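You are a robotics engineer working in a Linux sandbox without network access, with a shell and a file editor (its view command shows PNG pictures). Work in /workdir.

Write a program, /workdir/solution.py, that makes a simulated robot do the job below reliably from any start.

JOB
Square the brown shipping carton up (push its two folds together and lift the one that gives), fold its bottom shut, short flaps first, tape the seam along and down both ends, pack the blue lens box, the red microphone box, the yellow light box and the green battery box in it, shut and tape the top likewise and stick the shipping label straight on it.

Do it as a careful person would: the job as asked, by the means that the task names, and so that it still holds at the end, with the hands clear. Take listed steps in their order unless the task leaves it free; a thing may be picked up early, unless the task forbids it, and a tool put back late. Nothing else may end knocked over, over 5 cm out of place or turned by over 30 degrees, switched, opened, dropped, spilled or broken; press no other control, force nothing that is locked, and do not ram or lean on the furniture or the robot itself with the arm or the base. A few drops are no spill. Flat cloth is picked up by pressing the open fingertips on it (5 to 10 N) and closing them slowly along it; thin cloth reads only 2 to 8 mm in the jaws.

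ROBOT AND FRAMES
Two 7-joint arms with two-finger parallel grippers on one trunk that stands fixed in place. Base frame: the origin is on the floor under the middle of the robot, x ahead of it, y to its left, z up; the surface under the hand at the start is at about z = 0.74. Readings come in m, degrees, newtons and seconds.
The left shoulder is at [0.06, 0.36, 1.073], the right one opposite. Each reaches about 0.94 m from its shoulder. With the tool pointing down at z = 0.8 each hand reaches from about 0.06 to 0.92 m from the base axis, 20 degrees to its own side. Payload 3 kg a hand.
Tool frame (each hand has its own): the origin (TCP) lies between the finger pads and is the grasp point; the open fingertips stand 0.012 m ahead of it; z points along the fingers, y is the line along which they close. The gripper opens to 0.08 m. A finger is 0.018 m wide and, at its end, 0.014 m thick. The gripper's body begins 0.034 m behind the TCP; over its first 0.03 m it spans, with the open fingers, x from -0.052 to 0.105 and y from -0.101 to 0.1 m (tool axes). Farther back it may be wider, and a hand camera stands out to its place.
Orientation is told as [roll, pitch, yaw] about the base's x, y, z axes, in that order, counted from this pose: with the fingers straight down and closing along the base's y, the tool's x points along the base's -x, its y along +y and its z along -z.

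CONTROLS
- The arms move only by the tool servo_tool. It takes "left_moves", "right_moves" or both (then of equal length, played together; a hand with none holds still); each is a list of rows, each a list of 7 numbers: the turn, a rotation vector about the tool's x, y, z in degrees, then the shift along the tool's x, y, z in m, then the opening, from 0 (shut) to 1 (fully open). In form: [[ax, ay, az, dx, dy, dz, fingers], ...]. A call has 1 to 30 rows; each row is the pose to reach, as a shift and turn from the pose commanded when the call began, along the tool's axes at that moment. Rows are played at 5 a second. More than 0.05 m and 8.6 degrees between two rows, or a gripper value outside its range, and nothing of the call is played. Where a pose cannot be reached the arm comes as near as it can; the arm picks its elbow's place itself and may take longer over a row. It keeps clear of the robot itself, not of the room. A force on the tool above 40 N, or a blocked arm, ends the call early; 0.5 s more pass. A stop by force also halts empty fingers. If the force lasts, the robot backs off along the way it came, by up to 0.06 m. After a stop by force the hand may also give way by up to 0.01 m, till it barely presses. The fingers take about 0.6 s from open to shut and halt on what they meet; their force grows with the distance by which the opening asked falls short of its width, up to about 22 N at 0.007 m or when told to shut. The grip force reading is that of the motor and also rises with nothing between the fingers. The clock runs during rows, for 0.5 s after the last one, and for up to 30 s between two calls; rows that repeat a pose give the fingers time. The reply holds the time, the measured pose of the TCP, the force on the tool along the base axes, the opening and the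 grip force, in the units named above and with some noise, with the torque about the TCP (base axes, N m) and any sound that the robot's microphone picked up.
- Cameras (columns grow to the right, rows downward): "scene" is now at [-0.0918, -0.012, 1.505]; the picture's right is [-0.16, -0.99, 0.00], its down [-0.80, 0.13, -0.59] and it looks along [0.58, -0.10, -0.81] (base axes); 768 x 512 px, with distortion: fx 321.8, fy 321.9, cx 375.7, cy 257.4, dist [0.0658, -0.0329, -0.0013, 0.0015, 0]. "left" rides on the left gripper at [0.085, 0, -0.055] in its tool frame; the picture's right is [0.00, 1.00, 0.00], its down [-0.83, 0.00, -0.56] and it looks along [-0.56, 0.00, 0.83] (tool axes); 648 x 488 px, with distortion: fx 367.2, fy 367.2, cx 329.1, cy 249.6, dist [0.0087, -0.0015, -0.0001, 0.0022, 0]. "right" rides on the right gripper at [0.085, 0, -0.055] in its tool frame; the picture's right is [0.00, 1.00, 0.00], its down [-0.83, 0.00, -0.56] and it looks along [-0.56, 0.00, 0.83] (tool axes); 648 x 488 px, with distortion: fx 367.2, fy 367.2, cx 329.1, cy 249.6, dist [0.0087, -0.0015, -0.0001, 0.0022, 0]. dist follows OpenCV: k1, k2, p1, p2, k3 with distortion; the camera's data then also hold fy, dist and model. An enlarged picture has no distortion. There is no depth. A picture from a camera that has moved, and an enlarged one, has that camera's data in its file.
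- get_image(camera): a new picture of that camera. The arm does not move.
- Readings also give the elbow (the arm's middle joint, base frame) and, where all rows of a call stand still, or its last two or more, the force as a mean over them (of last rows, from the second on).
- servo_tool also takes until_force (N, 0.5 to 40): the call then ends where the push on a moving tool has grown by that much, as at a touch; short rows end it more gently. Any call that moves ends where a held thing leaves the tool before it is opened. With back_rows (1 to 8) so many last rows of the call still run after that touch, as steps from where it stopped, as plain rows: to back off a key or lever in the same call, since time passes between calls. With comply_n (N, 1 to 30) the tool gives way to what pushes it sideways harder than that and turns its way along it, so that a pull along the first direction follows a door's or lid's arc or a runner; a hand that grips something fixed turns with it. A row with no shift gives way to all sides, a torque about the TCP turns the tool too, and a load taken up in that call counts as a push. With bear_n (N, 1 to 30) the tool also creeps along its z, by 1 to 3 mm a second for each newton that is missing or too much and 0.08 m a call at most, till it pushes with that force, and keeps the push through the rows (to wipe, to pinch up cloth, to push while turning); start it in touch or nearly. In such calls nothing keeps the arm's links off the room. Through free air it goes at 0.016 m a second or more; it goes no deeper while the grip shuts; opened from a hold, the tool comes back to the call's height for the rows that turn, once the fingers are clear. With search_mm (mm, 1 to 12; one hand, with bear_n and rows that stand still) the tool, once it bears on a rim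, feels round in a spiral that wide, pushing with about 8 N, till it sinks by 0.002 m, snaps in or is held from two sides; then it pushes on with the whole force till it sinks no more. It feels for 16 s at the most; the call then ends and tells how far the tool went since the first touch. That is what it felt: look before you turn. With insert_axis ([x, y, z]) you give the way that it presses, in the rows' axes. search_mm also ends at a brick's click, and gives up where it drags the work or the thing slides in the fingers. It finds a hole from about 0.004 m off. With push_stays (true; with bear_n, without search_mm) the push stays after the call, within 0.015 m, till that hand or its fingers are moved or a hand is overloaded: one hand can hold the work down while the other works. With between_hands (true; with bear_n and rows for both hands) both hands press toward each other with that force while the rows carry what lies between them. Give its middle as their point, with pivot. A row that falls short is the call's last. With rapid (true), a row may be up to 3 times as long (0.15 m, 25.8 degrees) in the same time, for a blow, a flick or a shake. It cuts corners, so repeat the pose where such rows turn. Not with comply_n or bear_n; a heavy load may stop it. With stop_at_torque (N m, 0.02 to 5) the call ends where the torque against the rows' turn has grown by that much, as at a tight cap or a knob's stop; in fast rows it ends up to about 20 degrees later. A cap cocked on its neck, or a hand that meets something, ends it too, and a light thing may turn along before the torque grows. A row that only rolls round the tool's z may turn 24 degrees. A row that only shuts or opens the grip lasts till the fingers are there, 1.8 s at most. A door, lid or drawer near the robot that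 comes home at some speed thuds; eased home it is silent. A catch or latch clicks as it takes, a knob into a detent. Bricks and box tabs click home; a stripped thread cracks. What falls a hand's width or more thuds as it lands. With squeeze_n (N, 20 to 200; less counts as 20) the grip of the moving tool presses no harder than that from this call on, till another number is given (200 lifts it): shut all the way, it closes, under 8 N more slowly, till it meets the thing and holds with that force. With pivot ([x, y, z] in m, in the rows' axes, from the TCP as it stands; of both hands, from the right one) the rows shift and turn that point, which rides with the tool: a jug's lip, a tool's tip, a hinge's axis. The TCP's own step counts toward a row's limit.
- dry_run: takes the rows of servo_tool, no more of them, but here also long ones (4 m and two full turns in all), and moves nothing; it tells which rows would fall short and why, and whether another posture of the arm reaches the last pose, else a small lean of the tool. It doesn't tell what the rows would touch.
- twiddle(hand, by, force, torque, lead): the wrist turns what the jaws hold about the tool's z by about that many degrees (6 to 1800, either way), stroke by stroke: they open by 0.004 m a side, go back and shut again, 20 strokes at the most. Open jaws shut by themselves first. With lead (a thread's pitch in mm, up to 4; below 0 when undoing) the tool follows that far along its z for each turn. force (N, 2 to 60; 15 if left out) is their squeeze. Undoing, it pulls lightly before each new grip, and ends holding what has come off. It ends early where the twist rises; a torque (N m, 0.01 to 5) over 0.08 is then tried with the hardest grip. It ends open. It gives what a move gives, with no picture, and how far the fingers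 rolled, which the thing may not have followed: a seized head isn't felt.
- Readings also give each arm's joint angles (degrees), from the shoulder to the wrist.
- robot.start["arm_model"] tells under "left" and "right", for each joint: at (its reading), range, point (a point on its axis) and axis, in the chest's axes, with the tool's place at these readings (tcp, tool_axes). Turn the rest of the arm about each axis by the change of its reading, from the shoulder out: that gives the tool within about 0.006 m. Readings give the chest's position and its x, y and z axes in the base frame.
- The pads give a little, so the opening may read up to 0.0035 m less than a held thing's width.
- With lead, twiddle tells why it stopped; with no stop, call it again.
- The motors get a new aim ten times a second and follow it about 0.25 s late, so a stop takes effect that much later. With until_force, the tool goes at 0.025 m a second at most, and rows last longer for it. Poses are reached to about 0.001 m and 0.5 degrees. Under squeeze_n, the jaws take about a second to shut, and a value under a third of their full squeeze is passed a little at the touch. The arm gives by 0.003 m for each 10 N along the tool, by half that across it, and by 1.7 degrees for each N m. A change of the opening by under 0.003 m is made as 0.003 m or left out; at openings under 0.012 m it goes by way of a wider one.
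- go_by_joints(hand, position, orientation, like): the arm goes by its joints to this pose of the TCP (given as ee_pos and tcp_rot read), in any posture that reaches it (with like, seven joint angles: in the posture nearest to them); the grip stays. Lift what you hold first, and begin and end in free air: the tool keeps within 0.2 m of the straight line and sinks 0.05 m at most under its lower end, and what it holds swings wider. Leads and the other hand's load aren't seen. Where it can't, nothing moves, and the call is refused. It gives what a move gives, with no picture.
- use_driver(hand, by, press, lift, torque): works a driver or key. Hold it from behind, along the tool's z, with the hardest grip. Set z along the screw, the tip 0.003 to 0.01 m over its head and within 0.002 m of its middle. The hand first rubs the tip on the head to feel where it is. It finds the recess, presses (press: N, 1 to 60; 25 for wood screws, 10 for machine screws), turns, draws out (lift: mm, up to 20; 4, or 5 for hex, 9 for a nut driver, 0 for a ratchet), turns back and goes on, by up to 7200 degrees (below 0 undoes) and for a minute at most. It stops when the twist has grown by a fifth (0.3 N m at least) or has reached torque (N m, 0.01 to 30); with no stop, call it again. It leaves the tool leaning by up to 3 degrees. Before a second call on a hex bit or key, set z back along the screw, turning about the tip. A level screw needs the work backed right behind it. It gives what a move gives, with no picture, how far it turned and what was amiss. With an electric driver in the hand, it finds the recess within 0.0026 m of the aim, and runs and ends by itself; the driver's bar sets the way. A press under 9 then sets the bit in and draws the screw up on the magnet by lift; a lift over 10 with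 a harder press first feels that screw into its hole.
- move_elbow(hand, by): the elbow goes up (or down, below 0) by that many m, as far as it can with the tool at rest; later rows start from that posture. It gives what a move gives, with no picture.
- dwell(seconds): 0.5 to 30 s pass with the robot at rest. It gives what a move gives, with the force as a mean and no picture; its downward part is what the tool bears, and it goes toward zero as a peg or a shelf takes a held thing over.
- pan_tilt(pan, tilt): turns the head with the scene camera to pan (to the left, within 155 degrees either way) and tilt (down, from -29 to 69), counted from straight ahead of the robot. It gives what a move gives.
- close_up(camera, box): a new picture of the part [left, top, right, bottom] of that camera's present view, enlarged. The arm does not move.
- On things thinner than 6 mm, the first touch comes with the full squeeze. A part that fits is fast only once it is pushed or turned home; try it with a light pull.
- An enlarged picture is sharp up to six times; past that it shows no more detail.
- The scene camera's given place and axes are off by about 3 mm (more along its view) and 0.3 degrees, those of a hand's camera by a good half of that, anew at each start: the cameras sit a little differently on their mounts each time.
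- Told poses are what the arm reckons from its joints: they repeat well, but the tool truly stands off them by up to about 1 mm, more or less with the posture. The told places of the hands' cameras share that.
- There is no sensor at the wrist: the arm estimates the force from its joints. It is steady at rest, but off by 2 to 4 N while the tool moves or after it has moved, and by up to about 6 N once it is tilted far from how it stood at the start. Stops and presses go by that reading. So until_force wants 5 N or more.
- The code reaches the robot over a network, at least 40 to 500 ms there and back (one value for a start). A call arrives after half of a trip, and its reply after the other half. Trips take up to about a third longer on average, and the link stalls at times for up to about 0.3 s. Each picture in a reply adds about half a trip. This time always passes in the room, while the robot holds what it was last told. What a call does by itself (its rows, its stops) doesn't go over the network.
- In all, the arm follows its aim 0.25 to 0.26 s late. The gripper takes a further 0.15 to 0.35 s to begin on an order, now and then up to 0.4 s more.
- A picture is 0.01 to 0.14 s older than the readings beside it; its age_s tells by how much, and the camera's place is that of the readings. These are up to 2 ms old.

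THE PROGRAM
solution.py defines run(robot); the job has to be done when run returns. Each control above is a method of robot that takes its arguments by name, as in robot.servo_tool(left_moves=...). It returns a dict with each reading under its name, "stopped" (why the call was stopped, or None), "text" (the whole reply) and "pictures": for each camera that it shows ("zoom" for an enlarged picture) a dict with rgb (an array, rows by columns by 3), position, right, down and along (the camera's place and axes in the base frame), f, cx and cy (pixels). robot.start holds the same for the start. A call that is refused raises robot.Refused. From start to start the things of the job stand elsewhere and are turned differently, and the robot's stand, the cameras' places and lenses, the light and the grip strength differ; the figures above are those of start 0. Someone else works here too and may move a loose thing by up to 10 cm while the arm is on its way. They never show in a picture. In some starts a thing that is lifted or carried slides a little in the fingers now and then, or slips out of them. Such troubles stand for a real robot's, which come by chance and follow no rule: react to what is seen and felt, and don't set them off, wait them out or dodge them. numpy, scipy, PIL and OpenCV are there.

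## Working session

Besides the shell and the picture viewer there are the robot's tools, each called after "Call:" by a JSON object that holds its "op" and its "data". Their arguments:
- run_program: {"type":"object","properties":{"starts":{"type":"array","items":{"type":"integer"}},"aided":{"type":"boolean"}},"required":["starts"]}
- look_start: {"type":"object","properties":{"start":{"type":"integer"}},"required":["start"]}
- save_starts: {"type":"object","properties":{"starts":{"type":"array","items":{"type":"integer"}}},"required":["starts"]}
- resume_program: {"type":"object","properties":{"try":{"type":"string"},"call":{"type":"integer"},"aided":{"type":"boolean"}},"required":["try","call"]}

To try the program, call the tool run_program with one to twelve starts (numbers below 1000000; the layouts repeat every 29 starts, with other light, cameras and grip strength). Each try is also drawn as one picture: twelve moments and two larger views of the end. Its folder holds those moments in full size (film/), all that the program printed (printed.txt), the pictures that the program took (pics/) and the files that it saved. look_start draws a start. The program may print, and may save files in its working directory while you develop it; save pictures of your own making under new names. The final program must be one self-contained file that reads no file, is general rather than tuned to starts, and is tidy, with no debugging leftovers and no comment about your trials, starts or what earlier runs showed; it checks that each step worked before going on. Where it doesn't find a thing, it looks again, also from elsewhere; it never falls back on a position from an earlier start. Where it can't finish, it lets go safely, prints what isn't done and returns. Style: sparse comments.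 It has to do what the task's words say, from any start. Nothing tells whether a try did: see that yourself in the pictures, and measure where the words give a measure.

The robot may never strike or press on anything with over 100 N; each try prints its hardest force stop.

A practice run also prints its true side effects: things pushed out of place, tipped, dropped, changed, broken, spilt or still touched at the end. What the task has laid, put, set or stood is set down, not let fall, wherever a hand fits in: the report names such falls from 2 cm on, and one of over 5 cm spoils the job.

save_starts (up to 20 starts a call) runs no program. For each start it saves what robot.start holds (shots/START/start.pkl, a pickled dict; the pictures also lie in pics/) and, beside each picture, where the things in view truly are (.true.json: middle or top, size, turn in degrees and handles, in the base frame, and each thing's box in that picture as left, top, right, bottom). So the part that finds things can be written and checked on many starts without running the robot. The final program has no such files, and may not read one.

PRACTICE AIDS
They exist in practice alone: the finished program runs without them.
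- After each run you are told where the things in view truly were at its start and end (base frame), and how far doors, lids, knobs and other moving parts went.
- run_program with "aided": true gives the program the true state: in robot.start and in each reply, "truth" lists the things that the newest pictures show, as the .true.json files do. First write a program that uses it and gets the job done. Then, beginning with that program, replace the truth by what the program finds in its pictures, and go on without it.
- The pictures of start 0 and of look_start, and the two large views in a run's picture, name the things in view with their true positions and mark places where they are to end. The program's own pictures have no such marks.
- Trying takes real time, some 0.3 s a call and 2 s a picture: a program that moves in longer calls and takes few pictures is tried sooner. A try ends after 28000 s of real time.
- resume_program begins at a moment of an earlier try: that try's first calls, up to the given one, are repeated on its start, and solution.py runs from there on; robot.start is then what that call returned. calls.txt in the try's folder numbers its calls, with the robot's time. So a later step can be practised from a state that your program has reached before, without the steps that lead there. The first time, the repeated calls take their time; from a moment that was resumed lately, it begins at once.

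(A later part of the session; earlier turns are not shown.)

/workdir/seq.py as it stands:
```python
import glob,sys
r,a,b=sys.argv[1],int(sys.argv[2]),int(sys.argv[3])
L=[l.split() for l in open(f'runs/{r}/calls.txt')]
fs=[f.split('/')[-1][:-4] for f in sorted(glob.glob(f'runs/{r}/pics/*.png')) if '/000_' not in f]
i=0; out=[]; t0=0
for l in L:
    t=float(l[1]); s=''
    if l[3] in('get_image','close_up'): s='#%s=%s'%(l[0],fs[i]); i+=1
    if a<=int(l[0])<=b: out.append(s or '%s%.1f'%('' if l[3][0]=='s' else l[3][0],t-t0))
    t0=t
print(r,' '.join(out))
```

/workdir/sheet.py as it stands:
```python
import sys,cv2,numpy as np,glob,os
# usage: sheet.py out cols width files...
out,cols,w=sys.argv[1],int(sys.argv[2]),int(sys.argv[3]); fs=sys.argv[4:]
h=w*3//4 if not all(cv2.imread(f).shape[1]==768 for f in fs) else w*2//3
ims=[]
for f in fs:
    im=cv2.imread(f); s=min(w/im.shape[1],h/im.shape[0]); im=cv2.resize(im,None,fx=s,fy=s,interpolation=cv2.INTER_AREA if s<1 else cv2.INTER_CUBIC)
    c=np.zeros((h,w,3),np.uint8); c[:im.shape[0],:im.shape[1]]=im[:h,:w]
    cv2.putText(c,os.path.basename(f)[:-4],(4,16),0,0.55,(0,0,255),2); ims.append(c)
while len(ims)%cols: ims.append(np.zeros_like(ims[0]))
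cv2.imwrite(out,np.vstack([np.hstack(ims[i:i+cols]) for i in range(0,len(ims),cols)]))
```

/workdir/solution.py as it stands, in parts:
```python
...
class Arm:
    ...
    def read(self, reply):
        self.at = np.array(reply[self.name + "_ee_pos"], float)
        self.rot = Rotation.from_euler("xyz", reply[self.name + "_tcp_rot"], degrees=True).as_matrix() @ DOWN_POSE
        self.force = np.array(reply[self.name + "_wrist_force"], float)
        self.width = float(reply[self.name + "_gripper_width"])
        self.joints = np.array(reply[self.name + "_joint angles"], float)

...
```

```bash
cd /workdir; cat ends2.py; cat tops.py; cat sq.py; ls -d runs/106_*
```

```text
import cv2,glob,numpy as np,sys,json
rows=[]
for run in sys.argv[1:]:
    ims=[]
    for f in sorted(glob.glob(f'runs/{run}/pics/*.json')):
        if 'scene' in f or 'zoom' in f or 'true' in f: continue
        d=json.load(open(f)); z=d['position'][2]; al=d['along']
        if abs(abs(al[0])-.56)<.03 and abs(al[1])<.05 and abs(al[2]+.83)<.02 and min(abs(z-1.008),abs(z-1.087))<.004 and abs(d['position'][1])<.16:
            ims.append(cv2.resize(cv2.imread(f[:-5]+'.png')[110:230,250:410],(200,150),interpolation=cv2.INTER_CUBIC))
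    n=len(ims); ims=(ims[-4:]+[np.zeros((150,200,3),np.uint8)]*4)[:4]; r=np.hstack(ims); cv2.putText(r,'%s (%d)'%(run,n),(2,14),0,.5,(0,0,255),1); rows.append(r)
rows+=[np.zeros_like(rows[0])]*(len(rows)%2); h=len(rows)//2
cv2.imwrite('/tmp/s.png',np.hstack([np.vstack(rows[:h]),np.vstack(rows[h:])]))
import cv2,glob,numpy as np,sys
ims=[]
for run in sys.argv[1:]:
    f=sorted(glob.glob(f'runs/{run}/pics/*_right.png'))[-1]
    im=cv2.imread(f)[90:340,130:530].copy(); cv2.putText(im,run,(2,14),0,.5,(0,0,255),1); ims.append(im)
while len(ims)%4: ims.append(ims[0]*0)
cv2.imwrite('/tmp/t.png',np.vstack([np.hstack(ims[i:i+4]) for i in range(0,len(ims),4)]))
"""seq.py RUNS: which looks a run took beyond the plain sequence"""
import glob,json,sys,difflib,os,cv2,numpy as np
def seq(run):
    fs=[f for f in sorted(glob.glob(f'runs/{run}/pics/*.png')) if '/000_' not in f]; out=[]
    for f in fs:
        d=json.load(open(f[:-4]+'.json')); c=os.path.basename(f)[4]
        out.append(c if c in 'sz' else '%s%d'%(c,round(d['position'][2]*25)))
    return fs,out
ref=seq('075_start302')[1]; ims=[]
for run in sys.argv[1:]:
    fs,s=seq(run)
    if len(s)==len(ref): continue
    print(run,[(t,i1,' '.join(ref[i1:i2]),' '.join(s[j1:j2]),os.path.basename(fs[min(j1,len(fs)-1)])[:3]) for t,i1,i2,j1,j2 in difflib.SequenceMatcher(None,ref,s,autojunk=False).get_opcodes() if t!='equal' and i2-i1!=j2-j1])
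runs/106_start110633
runs/106_start124278
runs/106_start34767
runs/106_start359648
runs/106_start495551
runs/106_start540513
runs/106_start694553
runs/106_start832973
runs/106_start859829
runs/106_start907755
runs/106_start913727
runs/106_start941950
```

```bash
cd /workdir; R=$(cd runs; ls -d 106_*); python3 ends2.py $R; python3 tops.py $R; python3 sq.py $R
```

```text
106_start110633 [('insert', 9, '', 'l24', '040'), ('insert', 17, '', 'r25', '088'), ('insert', 49, '', 'r25', '290')]
106_start124278 [('insert', 9, '', 'l23', '042'), ('insert', 17, '', 'r25', '089'), ('insert', 49, '', 'r25', '289')]
106_start34767 [('insert', 9, '', 'l23', '042'), ('insert', 17, '', 'r25', '086'), ('insert', 49, '', 'r25', '289')]
106_start359648 [('replace', 8, 'r25', 'r26 l23', '025'), ('insert', 17, '', 'r25', '087'), ('insert', 49, '', 'r25', '298')]
106_start495551 [('insert', 6, '', 'r25 l25', '015'), ('replace', 7, 'l25 r25', 'l23', '040'), ('insert', 17, '', 'r25', '089'), ('insert', 49, '', 'r25', '293')]
106_start540513 [('insert', 9, '', 'l23', '041'), ('insert', 17, '', 'r25', '088'), ('insert', 49, '', 'r25', '292')]
106_start694553 [('insert', 9, '', 'l23', '042'), ('insert', 17, '', 'r25', '087'), ('insert', 49, '', 'r25', '286')]
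106_start832973 [('replace', 8, 'r25', 'r26 l24', '027'), ('insert', 17, '', 'r25', '093'), ('insert', 41, '', 'l23 l22', '240'), ('insert', 48, '', 'r25', '294')]
106_start859829 [('insert', 9, '', 'l23', '040'), ('insert', 17, '', 'r25', '088'), ('insert', 49, '', 'r25', '298')]
106_start907755 [('insert', 9, '', 'l23', '042'), ('insert', 17, '', 'r25 r25 r22 r21 r22 l28 r28 r25', '092'), ('insert', 49, '', 'r25', '317')]
106_start913727 [('replace', 8, 'r25', 'r26 l23', '026'), ('insert', 17, '', 'r25', '087'), ('insert', 49, '', 'r25', '294'), ('insert', 59, '', 'r26', '372')]
106_start941950 [('insert', 6, '', 'r25 l25', '015'), ('replace', 7, 'l25 r25', 'l23', '040'), ('insert', 17, '', 'r25', '088'), ('insert', 49, '', 'r25', '294')]
```

View /tmp/s.png

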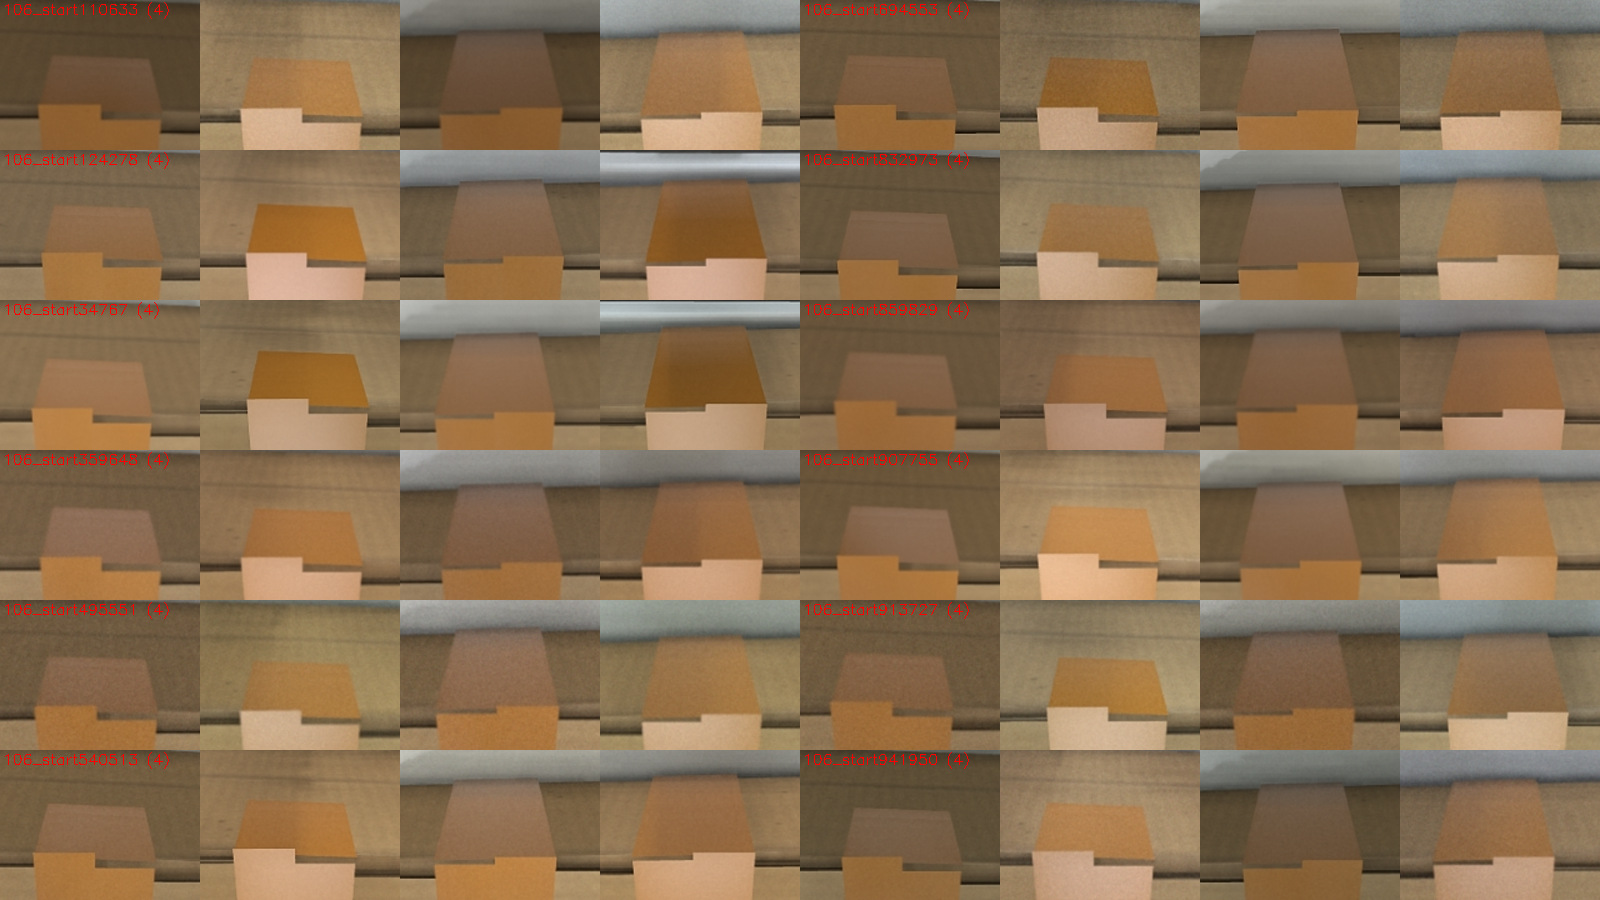

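View /tmp/t.png

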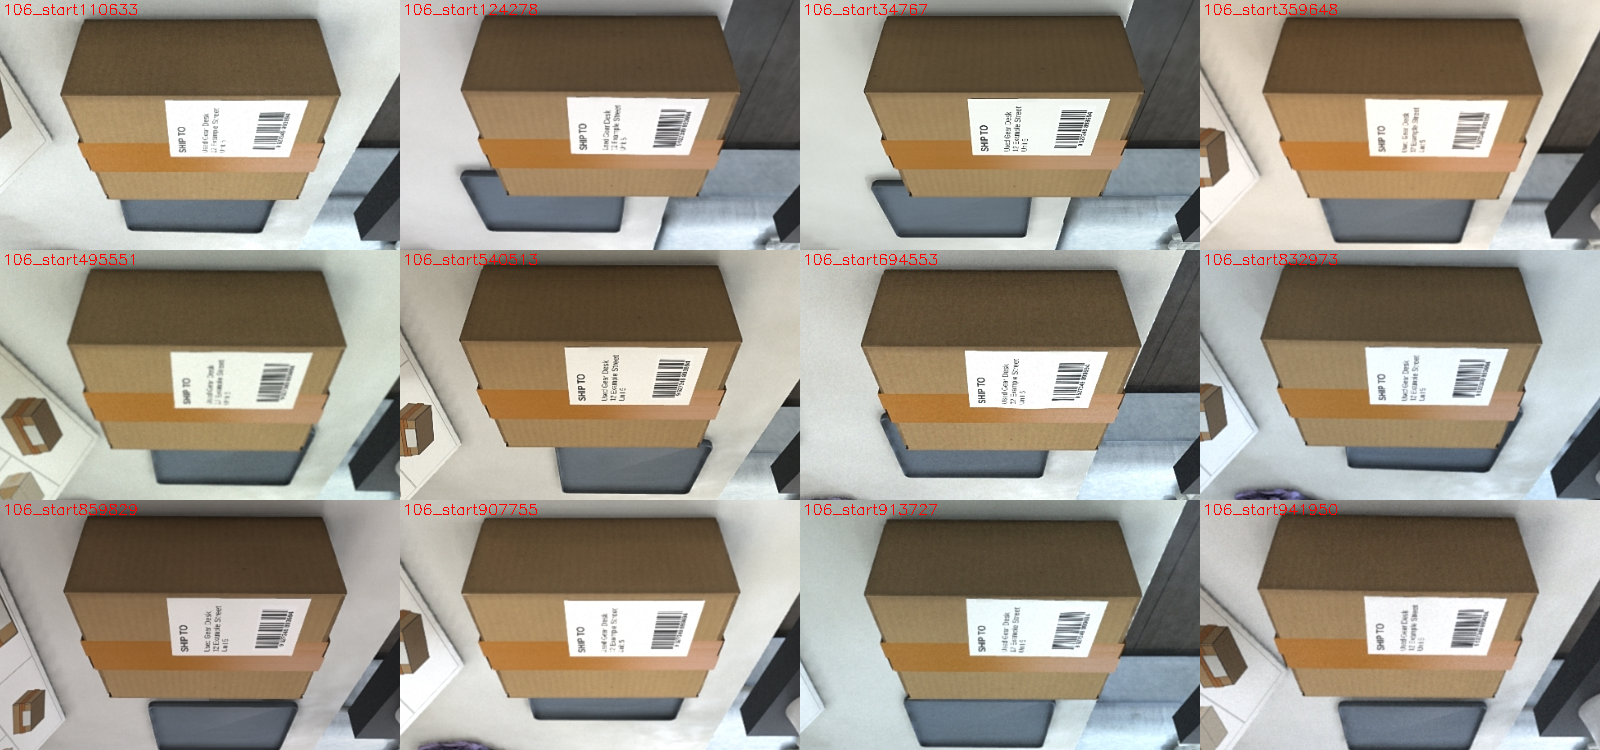

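```bash
cd /workdir; cat seq.py; echo; python3 seq.py 106_start907755 78 112; echo; python3 seq.py 106_start832973 222 250; echo; python3 seq.py 106_start913727 300 330; ls runs/106_start907755/pics | sed -n 30,70p | grep png | tr '\n' ' '
```

```text
import glob,sys
r,a,b=sys.argv[1],int(sys.argv[2]),int(sys.argv[3])
L=[l.split() for l in open(f'runs/{r}/calls.txt')]
fs=[f.split('/')[-1][:-4] for f in sorted(glob.glob(f'runs/{r}/pics/*.png')) if '/000_' not in f]
i=0; out=[]; t0=0
for l in L:
    t=float(l[1]); s=''
    if l[3] in('get_image','close_up'): s='#%s=%s'%(l[0],fs[i]); i+=1
    if a<=int(l[0])<=b: out.append(s or '%s%.1f'%('' if l[3][0]=='s' else l[3][0],t-t0))
    t0=t
print(r,' '.join(out))

106_start907755 #78=100_right 2.1 #80=102_right 0.9 2.8 2.0 3.5 #85=108_left #86=109_right 3.7 2.1 #89=113_right 1.5 #91=115_right 1.9 #93=117_right 3.5 2.3 #96=121_right 2.0 #98=123_right 5.2 6.2 2.0 1.9 1.8 1.3 #105=132_right 3.2 2.3 2.4 2.7 3.6 1.0 1.9

106_start832973 2.0 g1.6 1.4 3.3 1.8 4.2 3.0 2.2 3.3 2.2 2.8 3.2 1.9 1.6 1.8 #237=278_left #238=279_right 1.8 2.2 1.9 3.2 1.1 1.0 1.6 1.3 g1.3 #248=290_left #249=291_right 3.5

106_start913727 3.5 #301=347_right 3.4 1.8 5.1 2.0 #306=352_right 2.0 1.9 5.8 4.3 5.2 4.1 3.2 2.2 3.6 1.9 #317=364_right 3.8 4.0 3.2 2.7 3.6 1.8 #324=372_right 1.5 2.5 2.5 3.0 2.0 3.1
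054_right.png 065_left.png 066_right.png 073_left.png 074_right.png 086_left.png 087_right.png 092_right.png 094_right.png 096_right.png 100_right.png 102_right.png 108_left.png 109_right.png 113_right.png 115_right.png 117_right.png 121_right.png 123_right.png 132_right.png 167_left.png 
```

```bash
cd /workdir; python3 seq.py 106_start907755 66 100; python3 seq.py 106_start832973 180 222; python3 seq.py 106_start913727 290 337; P=runs/106_start907755/pics; python3 sheet.py /tmp/a.png 4 400 $P/087_right.png $P/092_right.png $P/094_right.png $P/096_right.png $P/100_right.png $P/102_right.png $P/109_right.png $P/113_right.png $P/115_right.png $P/117_right.png $P/121_right.png $P/123_right.png; ls runs/106_start832973/pics | grep png | awk -F_ '$1>=205 && $1<=260' | tr '\n' ' '; ls runs/106_start913727/pics | grep png | tail -8
```

```text
106_start907755 #66=086_left #67=087_right 3.7 2.1 g1.8 #71=092_right 1.5 #73=094_right 1.9 #75=096_right 3.5 2.2 #78=100_right 2.1 #80=102_right 0.9 2.8 2.0 3.5 #85=108_left #86=109_right 3.7 2.1 #89=113_right 1.5 #91=115_right 1.9 #93=117_right 3.5 2.3 #96=121_right 2.0 #98=123_right 5.2 6.2
106_start832973 3.1 1.2 #182=218_left 1.4 #184=220_left 3.1 2.0 1.2 1.9 3.2 2.2 3.3 2.0 3.1 #194=231_left 1.0 2.4 1.3 #198=236_left 1.3 #200=238_left 1.6 #202=240_left 1.5 #204=242_left 2.9 2.1 1.2 1.8 2.7 2.2 3.3 2.0 3.4 #214=253_left 2.2 g2.4 #217=256_left #218=257_right 2.5 2.1 g1.4 2.0
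106_start913727 2.0 1.8 3.5 g4.2 g1.5 #295=340_left #296=341_right 4.1 #298=344_left 3.4 3.5 #301=347_right 3.4 1.8 5.1 2.0 #306=352_right 2.0 1.9 5.8 4.3 5.2 4.1 3.2 2.2 3.6 1.9 #317=364_right 3.8 4.0 3.2 2.7 3.6 1.8 #324=372_right 1.5 2.5 2.5 3.0 2.0 3.1 2.2 3.1 1.5 2.0 g2.6 #336=384_left #337=385_right
214_left.png 218_left.png 220_left.png 231_left.png 236_left.png 238_left.png 240_left.png 242_left.png 253_left.png 256_left.png 257_right.png 341_right.png
344_left.png
347_right.png
352_right.png
364_right.png
372_right.png
384_left.png
385_right.png
```

View /tmp/a.png

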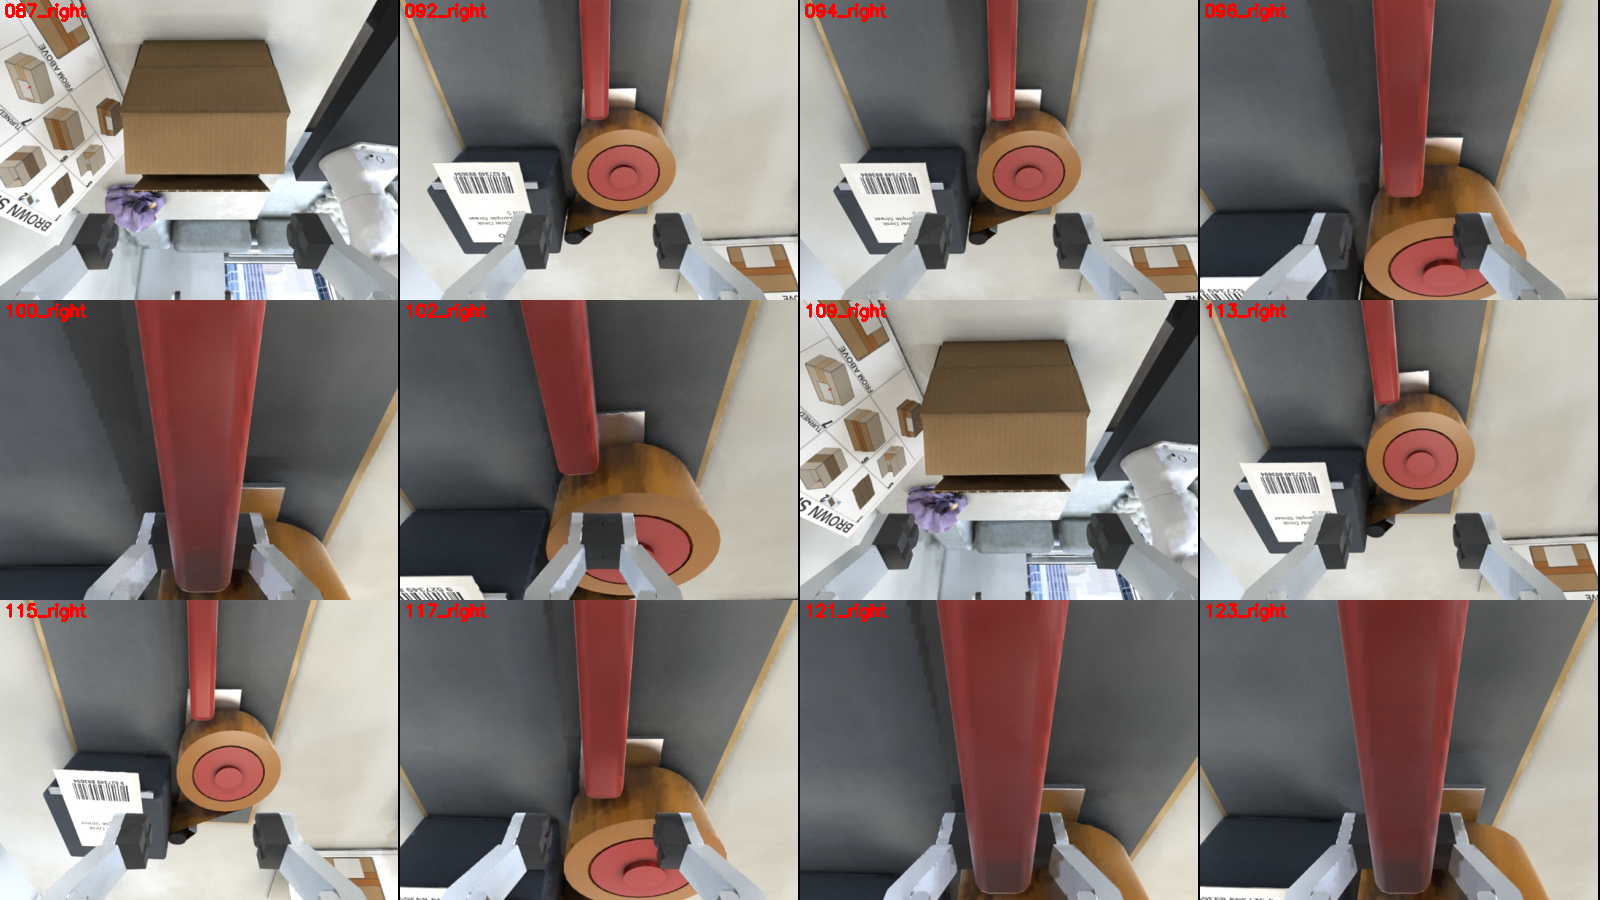

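```bash
cd /workdir; P=runs/106_start832973/pics; Q=runs/106_start913727/pics; python3 sheet.py /tmp/a.png 4 400 $P/236_left.png $P/238_left.png $P/240_left.png $P/242_left.png $Q/352_right.png $Q/364_right.png $Q/372_right.png $Q/385_right.png
```

```text
(no output)
```

View /tmp/a.png

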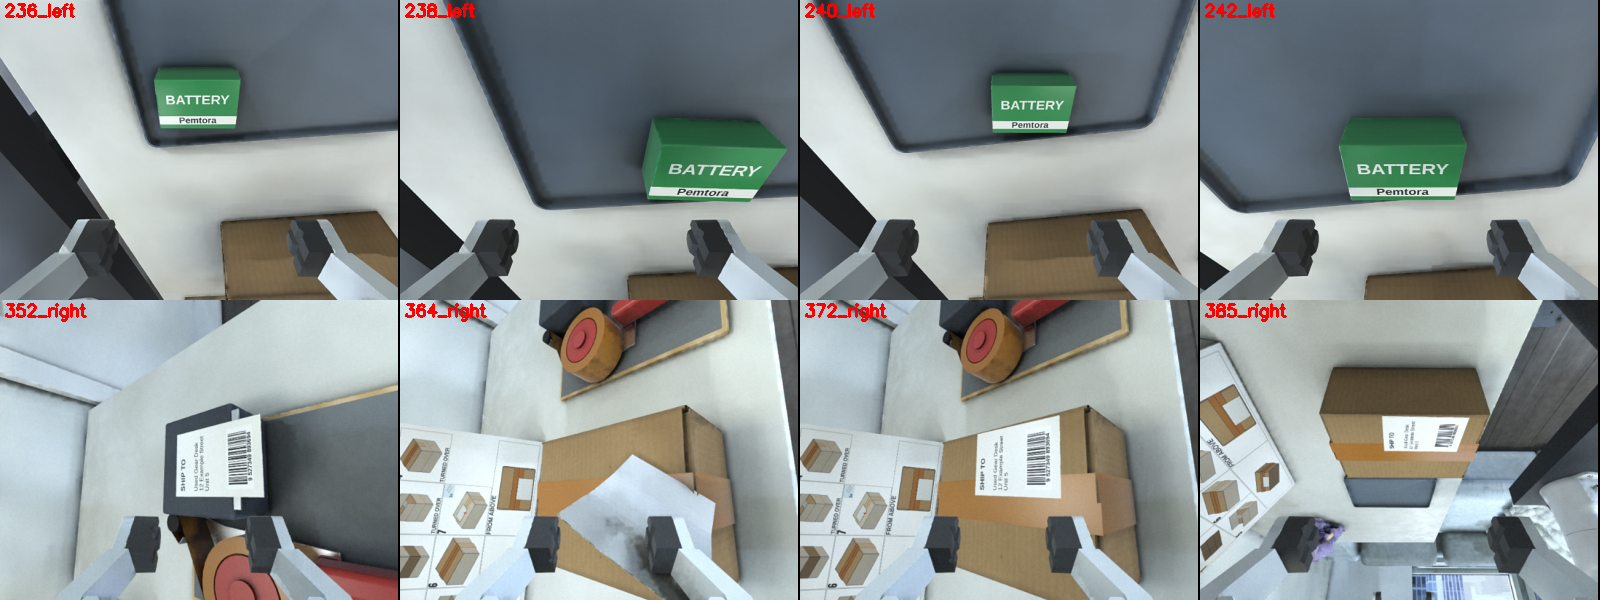

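View /workdir/runs/106_start540513/film.png

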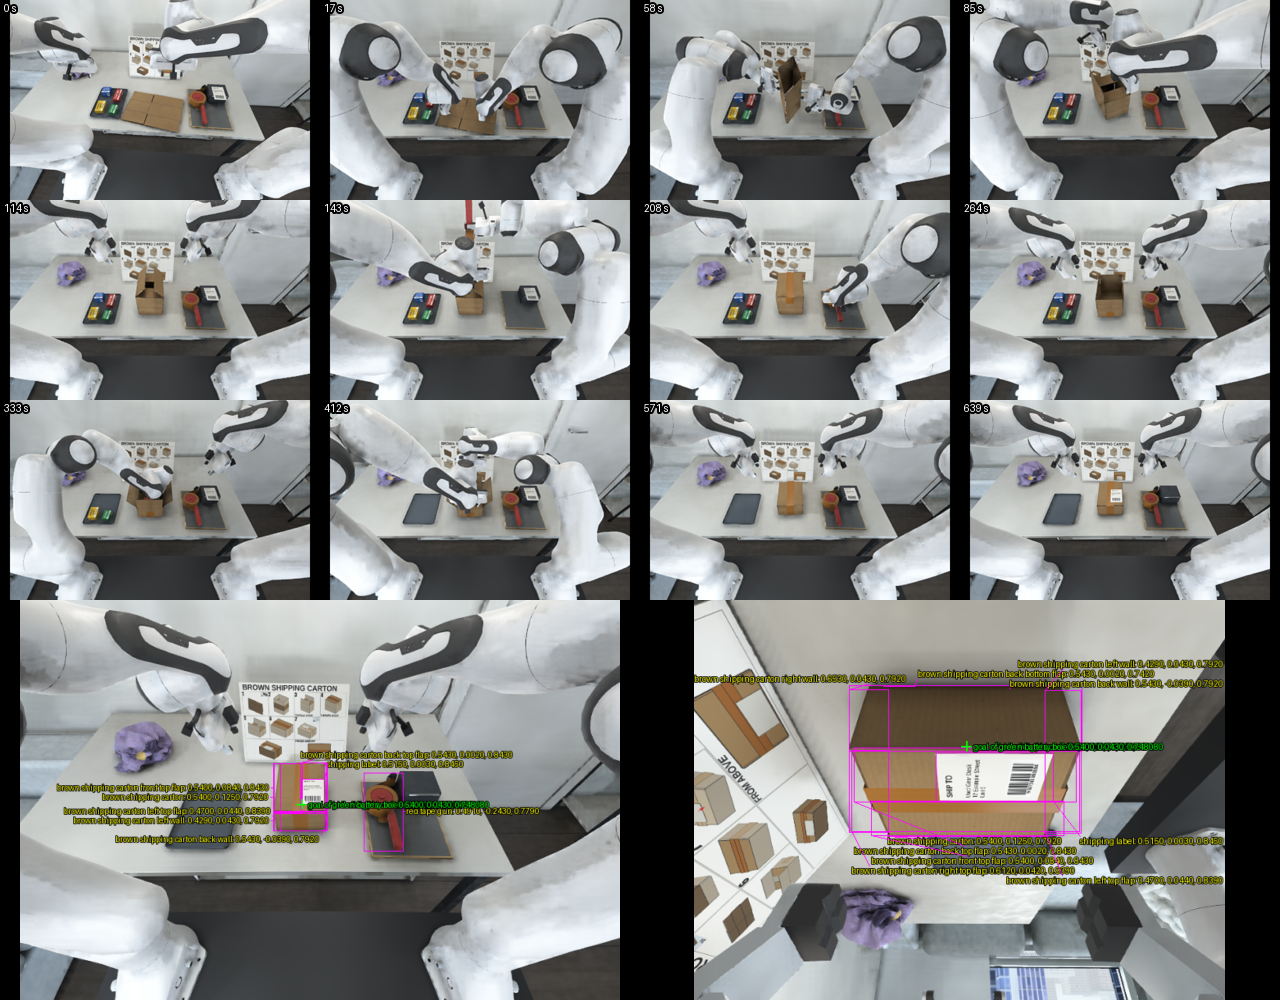

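```bash
cd /workdir; cmp solution.py final_106.py && echo same; grep -nE "open\(|print\(|truth|pickle|imwrite|imread|\.save|sleep|^import|^from" solution.py; echo; grep -nE "#|\"\"\"" solution.py | cut -c1-170; python3 - <<'P'
import ast,re,collections
s=open('solution.py').read(); t=ast.parse(s)
names=[n.name for n in ast.walk(t) if isinstance(n,(ast.FunctionDef,ast.ClassDef))]
for n in t.body:
    if isinstance(n,ast.Assign): names+=[x.id for g in n.targets for x in ast.walk(g) if isinstance(x,ast.Name)]
    if isinstance(n,(ast.Import,ast.ImportFrom)): names+=[a.asname or a.name for a in n.names]
print('unused:',[n for n in names if len(re.findall(r'\b%s\b'%re.escape(n),s))<2])
P
cat runs/106_*/printed.txt | sort | uniq -c
```

```text
same
2:import math
3:from contextlib import contextmanager, suppress
4:from dataclasses import dataclass, replace
5:from functools import partial
6:from itertools import product
8:import cv2
9:import numpy as np
10:from scipy.ndimage import map_coordinates
11:from scipy.optimize import least_squares
12:from scipy.spatial.transform import Rotation
1295:            print("Stopped: %s. Not done: %s." % (trouble, ", ".join(name for name, _ in steps[i:])))
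1297:    print("The carton is packed, taped and labelled.")

1:"""Set up, tape, pack, tape and label a shipping carton with two arms."""
22:HIGH_RIM = TABLE + FLAP + WALL + 0.001  # upside down, standing on its top flaps
25:GUN_ROLLER = (0.171, -0.0318)  # ahead of and beside the grasp point
28:FAR_LIMIT = 0.535  # of the carton's middle, for folding its far top flap
81:    """A downward hand whose wrist leans toward out; its camera is on that side unless told."""
92:    """Where a thing is and which way it is turned."""
111:        """The change from another spot, in millimetres and degrees."""
120:    """The carton; shear is how far it has sprung open as it lies, or is out of square as it stands."""
132:    """The standing carton: the middle of its upper rim, its seam heading away from the robot.
135:    """
141:    """A small box: the middle of its underside, and its length, width and height as it lies."""
147:    """One of the goods, where its underside is let go in the carton, and how the hand leans and tips there."""
160:# The hand fits only along the carton's middle, so the first box is tipped toward one end
161:# and the last two are laid on the second.
169:    """An arm's readings (at, rot, force, width) and its commanded pose (p, R, g)."""
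187:        """The tool's place and axes at these joint angles, and its Jacobian."""
198:        """Joint angles for the commanded pose with the upper arm twisted so far and the wrist bent, or None."""
214:    """Both arms, moved through waypoints in the base frame."""
233:        """Play waypoints (place, axes, opening; None keeps) for one or both arms."""
289:        """Go through free air, then bring each elbow up (twist 0) or outward for the work that follows."""
304:        """Come down on something, and on until the hands press with about that force."""
328:        """Turn the head to a point and take a close-up of what lies round it."""
335:# Hue, its tolerance (degrees) and strength, in the plane of log(red/green) and log(green/blue).
337:# Where the dark pad of an open finger meets its light shell, in the axes of the hand's camera.
342:    """A picture with its camera."""
375:        """Pixels per metre at a point."""
379:        """The part of the picture round a point, for a close-up."""
385:        """How far each pixel has a colour, from 0 to 1."""
402:        """Points on the outline of a union of convex parts, as weights on their corners, and its outward normals."""
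426:    """How far a hand's camera stands off its told place, along its own axes, judged by where it sees the open fingers."""
438:    """All points at these distances from a spot."""
456:    """The carton lying on a long wall, its left fold on the bench."""
489:    """The carton with each flap at the angle that best fills the card's colour in the pictures."""
501:    """A thing's colour and convex parts; print narrower than gaps is taken for its colour."""
514:        """For points on the model's outline, where the colour ends, within reach pixels."""
527:        """The pose that lays the model's outline on the colour's edges, and the share of the outline that lies there."""
546:        """Patches of the colour round a guess that have about the thing's size, the nearest first."""
556:        """The thing at or round a guess, or None."""
573:        """Each patch may be the handle or the hub."""
580:        """As it lay before, or else rolled onto its side."""
602:    """How far ahead the bench is free: the foot of the leaflet lies just under its lowest drawing."""
610:    """How much of half the seam, and of the wall under its end, differs in colour from the card beside it."""
625:    """How wide the held tape gun's handle looks, near the camera and near the fingers."""
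631:    """The distance between the two folds of the carton when it is opened by this angle."""
636:    """Open fingertips side by side on a flap that is folded inward by angle, reach from its crease."""
648:    """The hand that holds the gun's roller back from the carton's middle, above its top, the handle raised so far."""
656:    """The hand that holds the label by its near end, the jaws sloping down ahead."""
662:    """The hand that looks at the label, ready to pinch it."""
672:    # Looking
675:        """Both hands over a spot, their cameras looking in from either side."""
686:        """Come near a thing through these stations, looking from each; follow it if it has been moved."""
748:        """Where the right arm can draw the gun along the seam, clear of what stands behind."""
754:        """Midway between the tray and the tools, with the far flap within the right arm's reach."""
757:    # Squaring up
771:        """The fingertips in the carton's two folds."""
789:        """Should the work with both hands fail, lower the carton till it rests and part the hands."""
800:        """Press the carton flat and slide it to where there is room for the fingers at both folds."""
821:        """Push the folds together and lift the left one; each fingertip's edge settles in the notch between two walls."""
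842:        """Turn the opened carton bottom up in the air, fold it past square so that it springs back square, set it down."""
861:    # Folding
864:        """Crease them far past flat, so that they stay down."""
927:        """The goods leave no room to crease them, so the left hand ends holding both down."""
929:        nearer = np.clip(330 * (box.at[0] + box.at[1] / 4 - FAR_LIMIT), 0, 25)  # Both wrists lean back for reach.
953:    # Carrying
956:        """The open fingertips of both hands on the long walls."""
1002:    # Taping
1005:        """Close on a thing that is this wide; grasp gives the hand's pose at a height over it."""
1021:        """Whether something this wide, coming down so far back on the gun's handle, meets the label or its feeder."""
1026:        """Slide the gun away from the feeder by the top of its handle, the hand's body passing over the label."""
1059:        self.gun_place = self.gun_place or self.gun  # It goes back here, even if it slips out and lands elsewhere.
1076:        """How far the roller has sunk away from the hand, as the handle's rear came nearer to the camera."""
1104:        """Roll up the far end, along the seam and down the near end and cut, while the left hand holds the carton."""
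1121:        # The handle gives in the jaws, so the roller bears on this wall only while it is pushed in and a little down.
1137:        # The roller keeps wide of the edge, where it would wedge.
1148:    # Packing
1191:    # Labelling
1204:            """The lower pad under the label's free end, which is bent up by angle."""
1267:        """Set down what a hand still holds, and lift both hands clear."""
1276:        """Do a step, and again after a fresh look if it fails; returns the last trouble or None."""
unused: ['run']
     12 The carton is packed, taped and labelled.
```

```bash
cd /workdir; R=$(cd runs; ls -d 103_* | grep -v -e 51546 -e 415328); python3 ends2.py $R; python3 tops.py $R; python3 -c "
import cv2,numpy as np
a,b=cv2.imread('/tmp/s.png'),cv2.imread('/tmp/t.png'); cv2.imwrite('/tmp/a.png',cv2.resize(np.vstack([a,b]),None,fx=.8,fy=.8,interpolation=cv2.INTER_AREA))"
```

```text
(no output)
```

View /tmp/a.png

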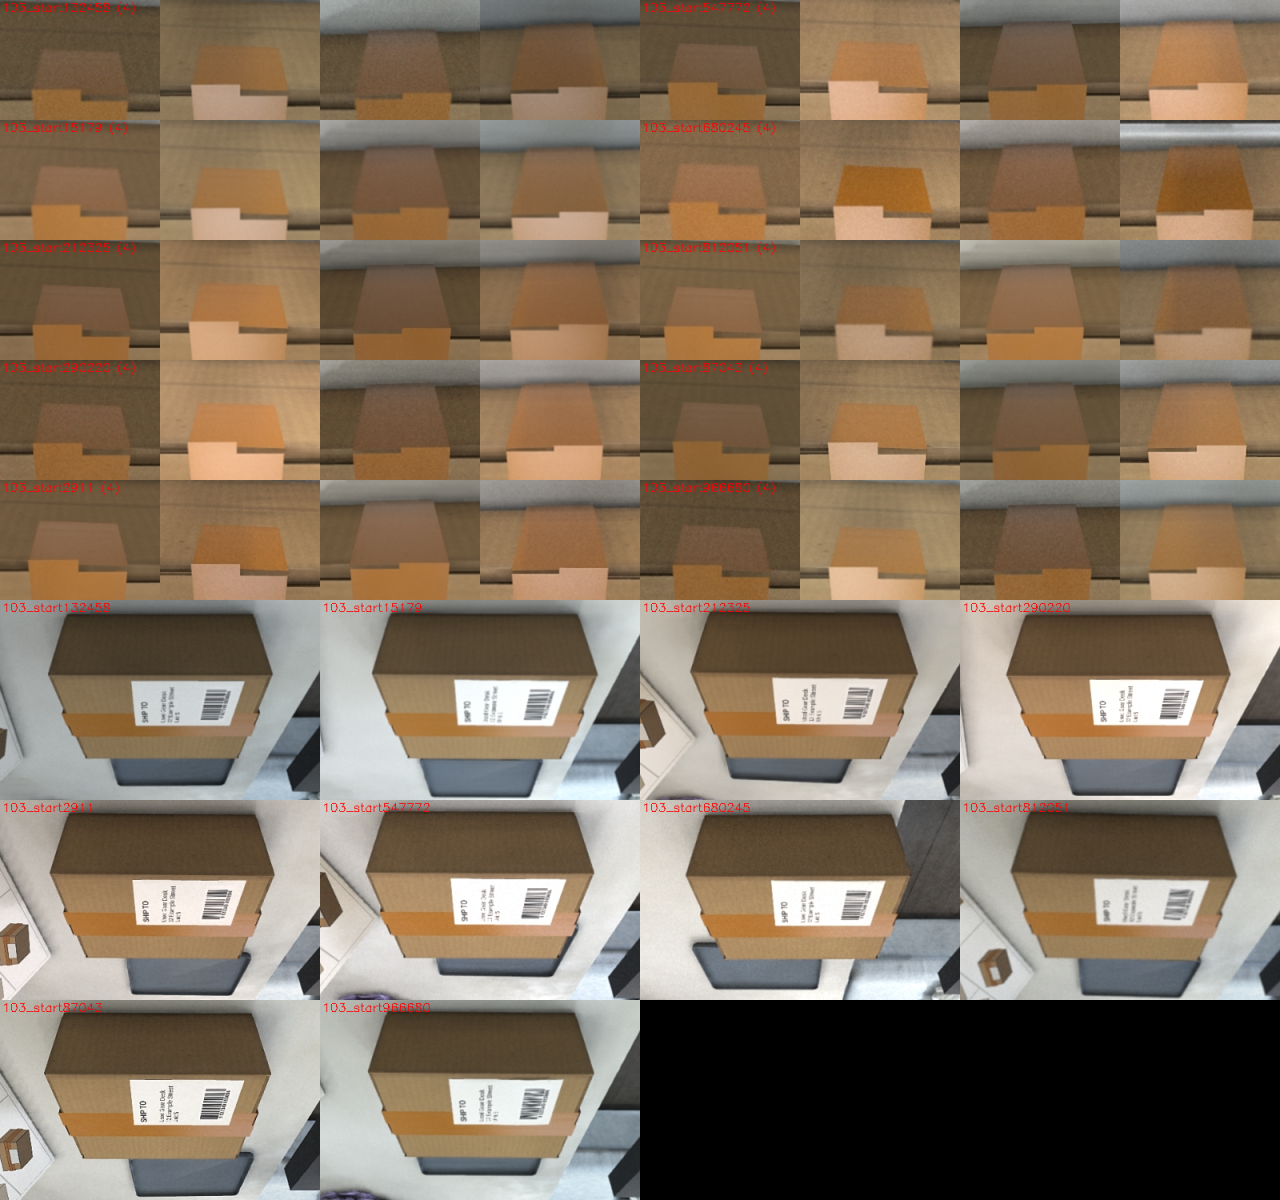

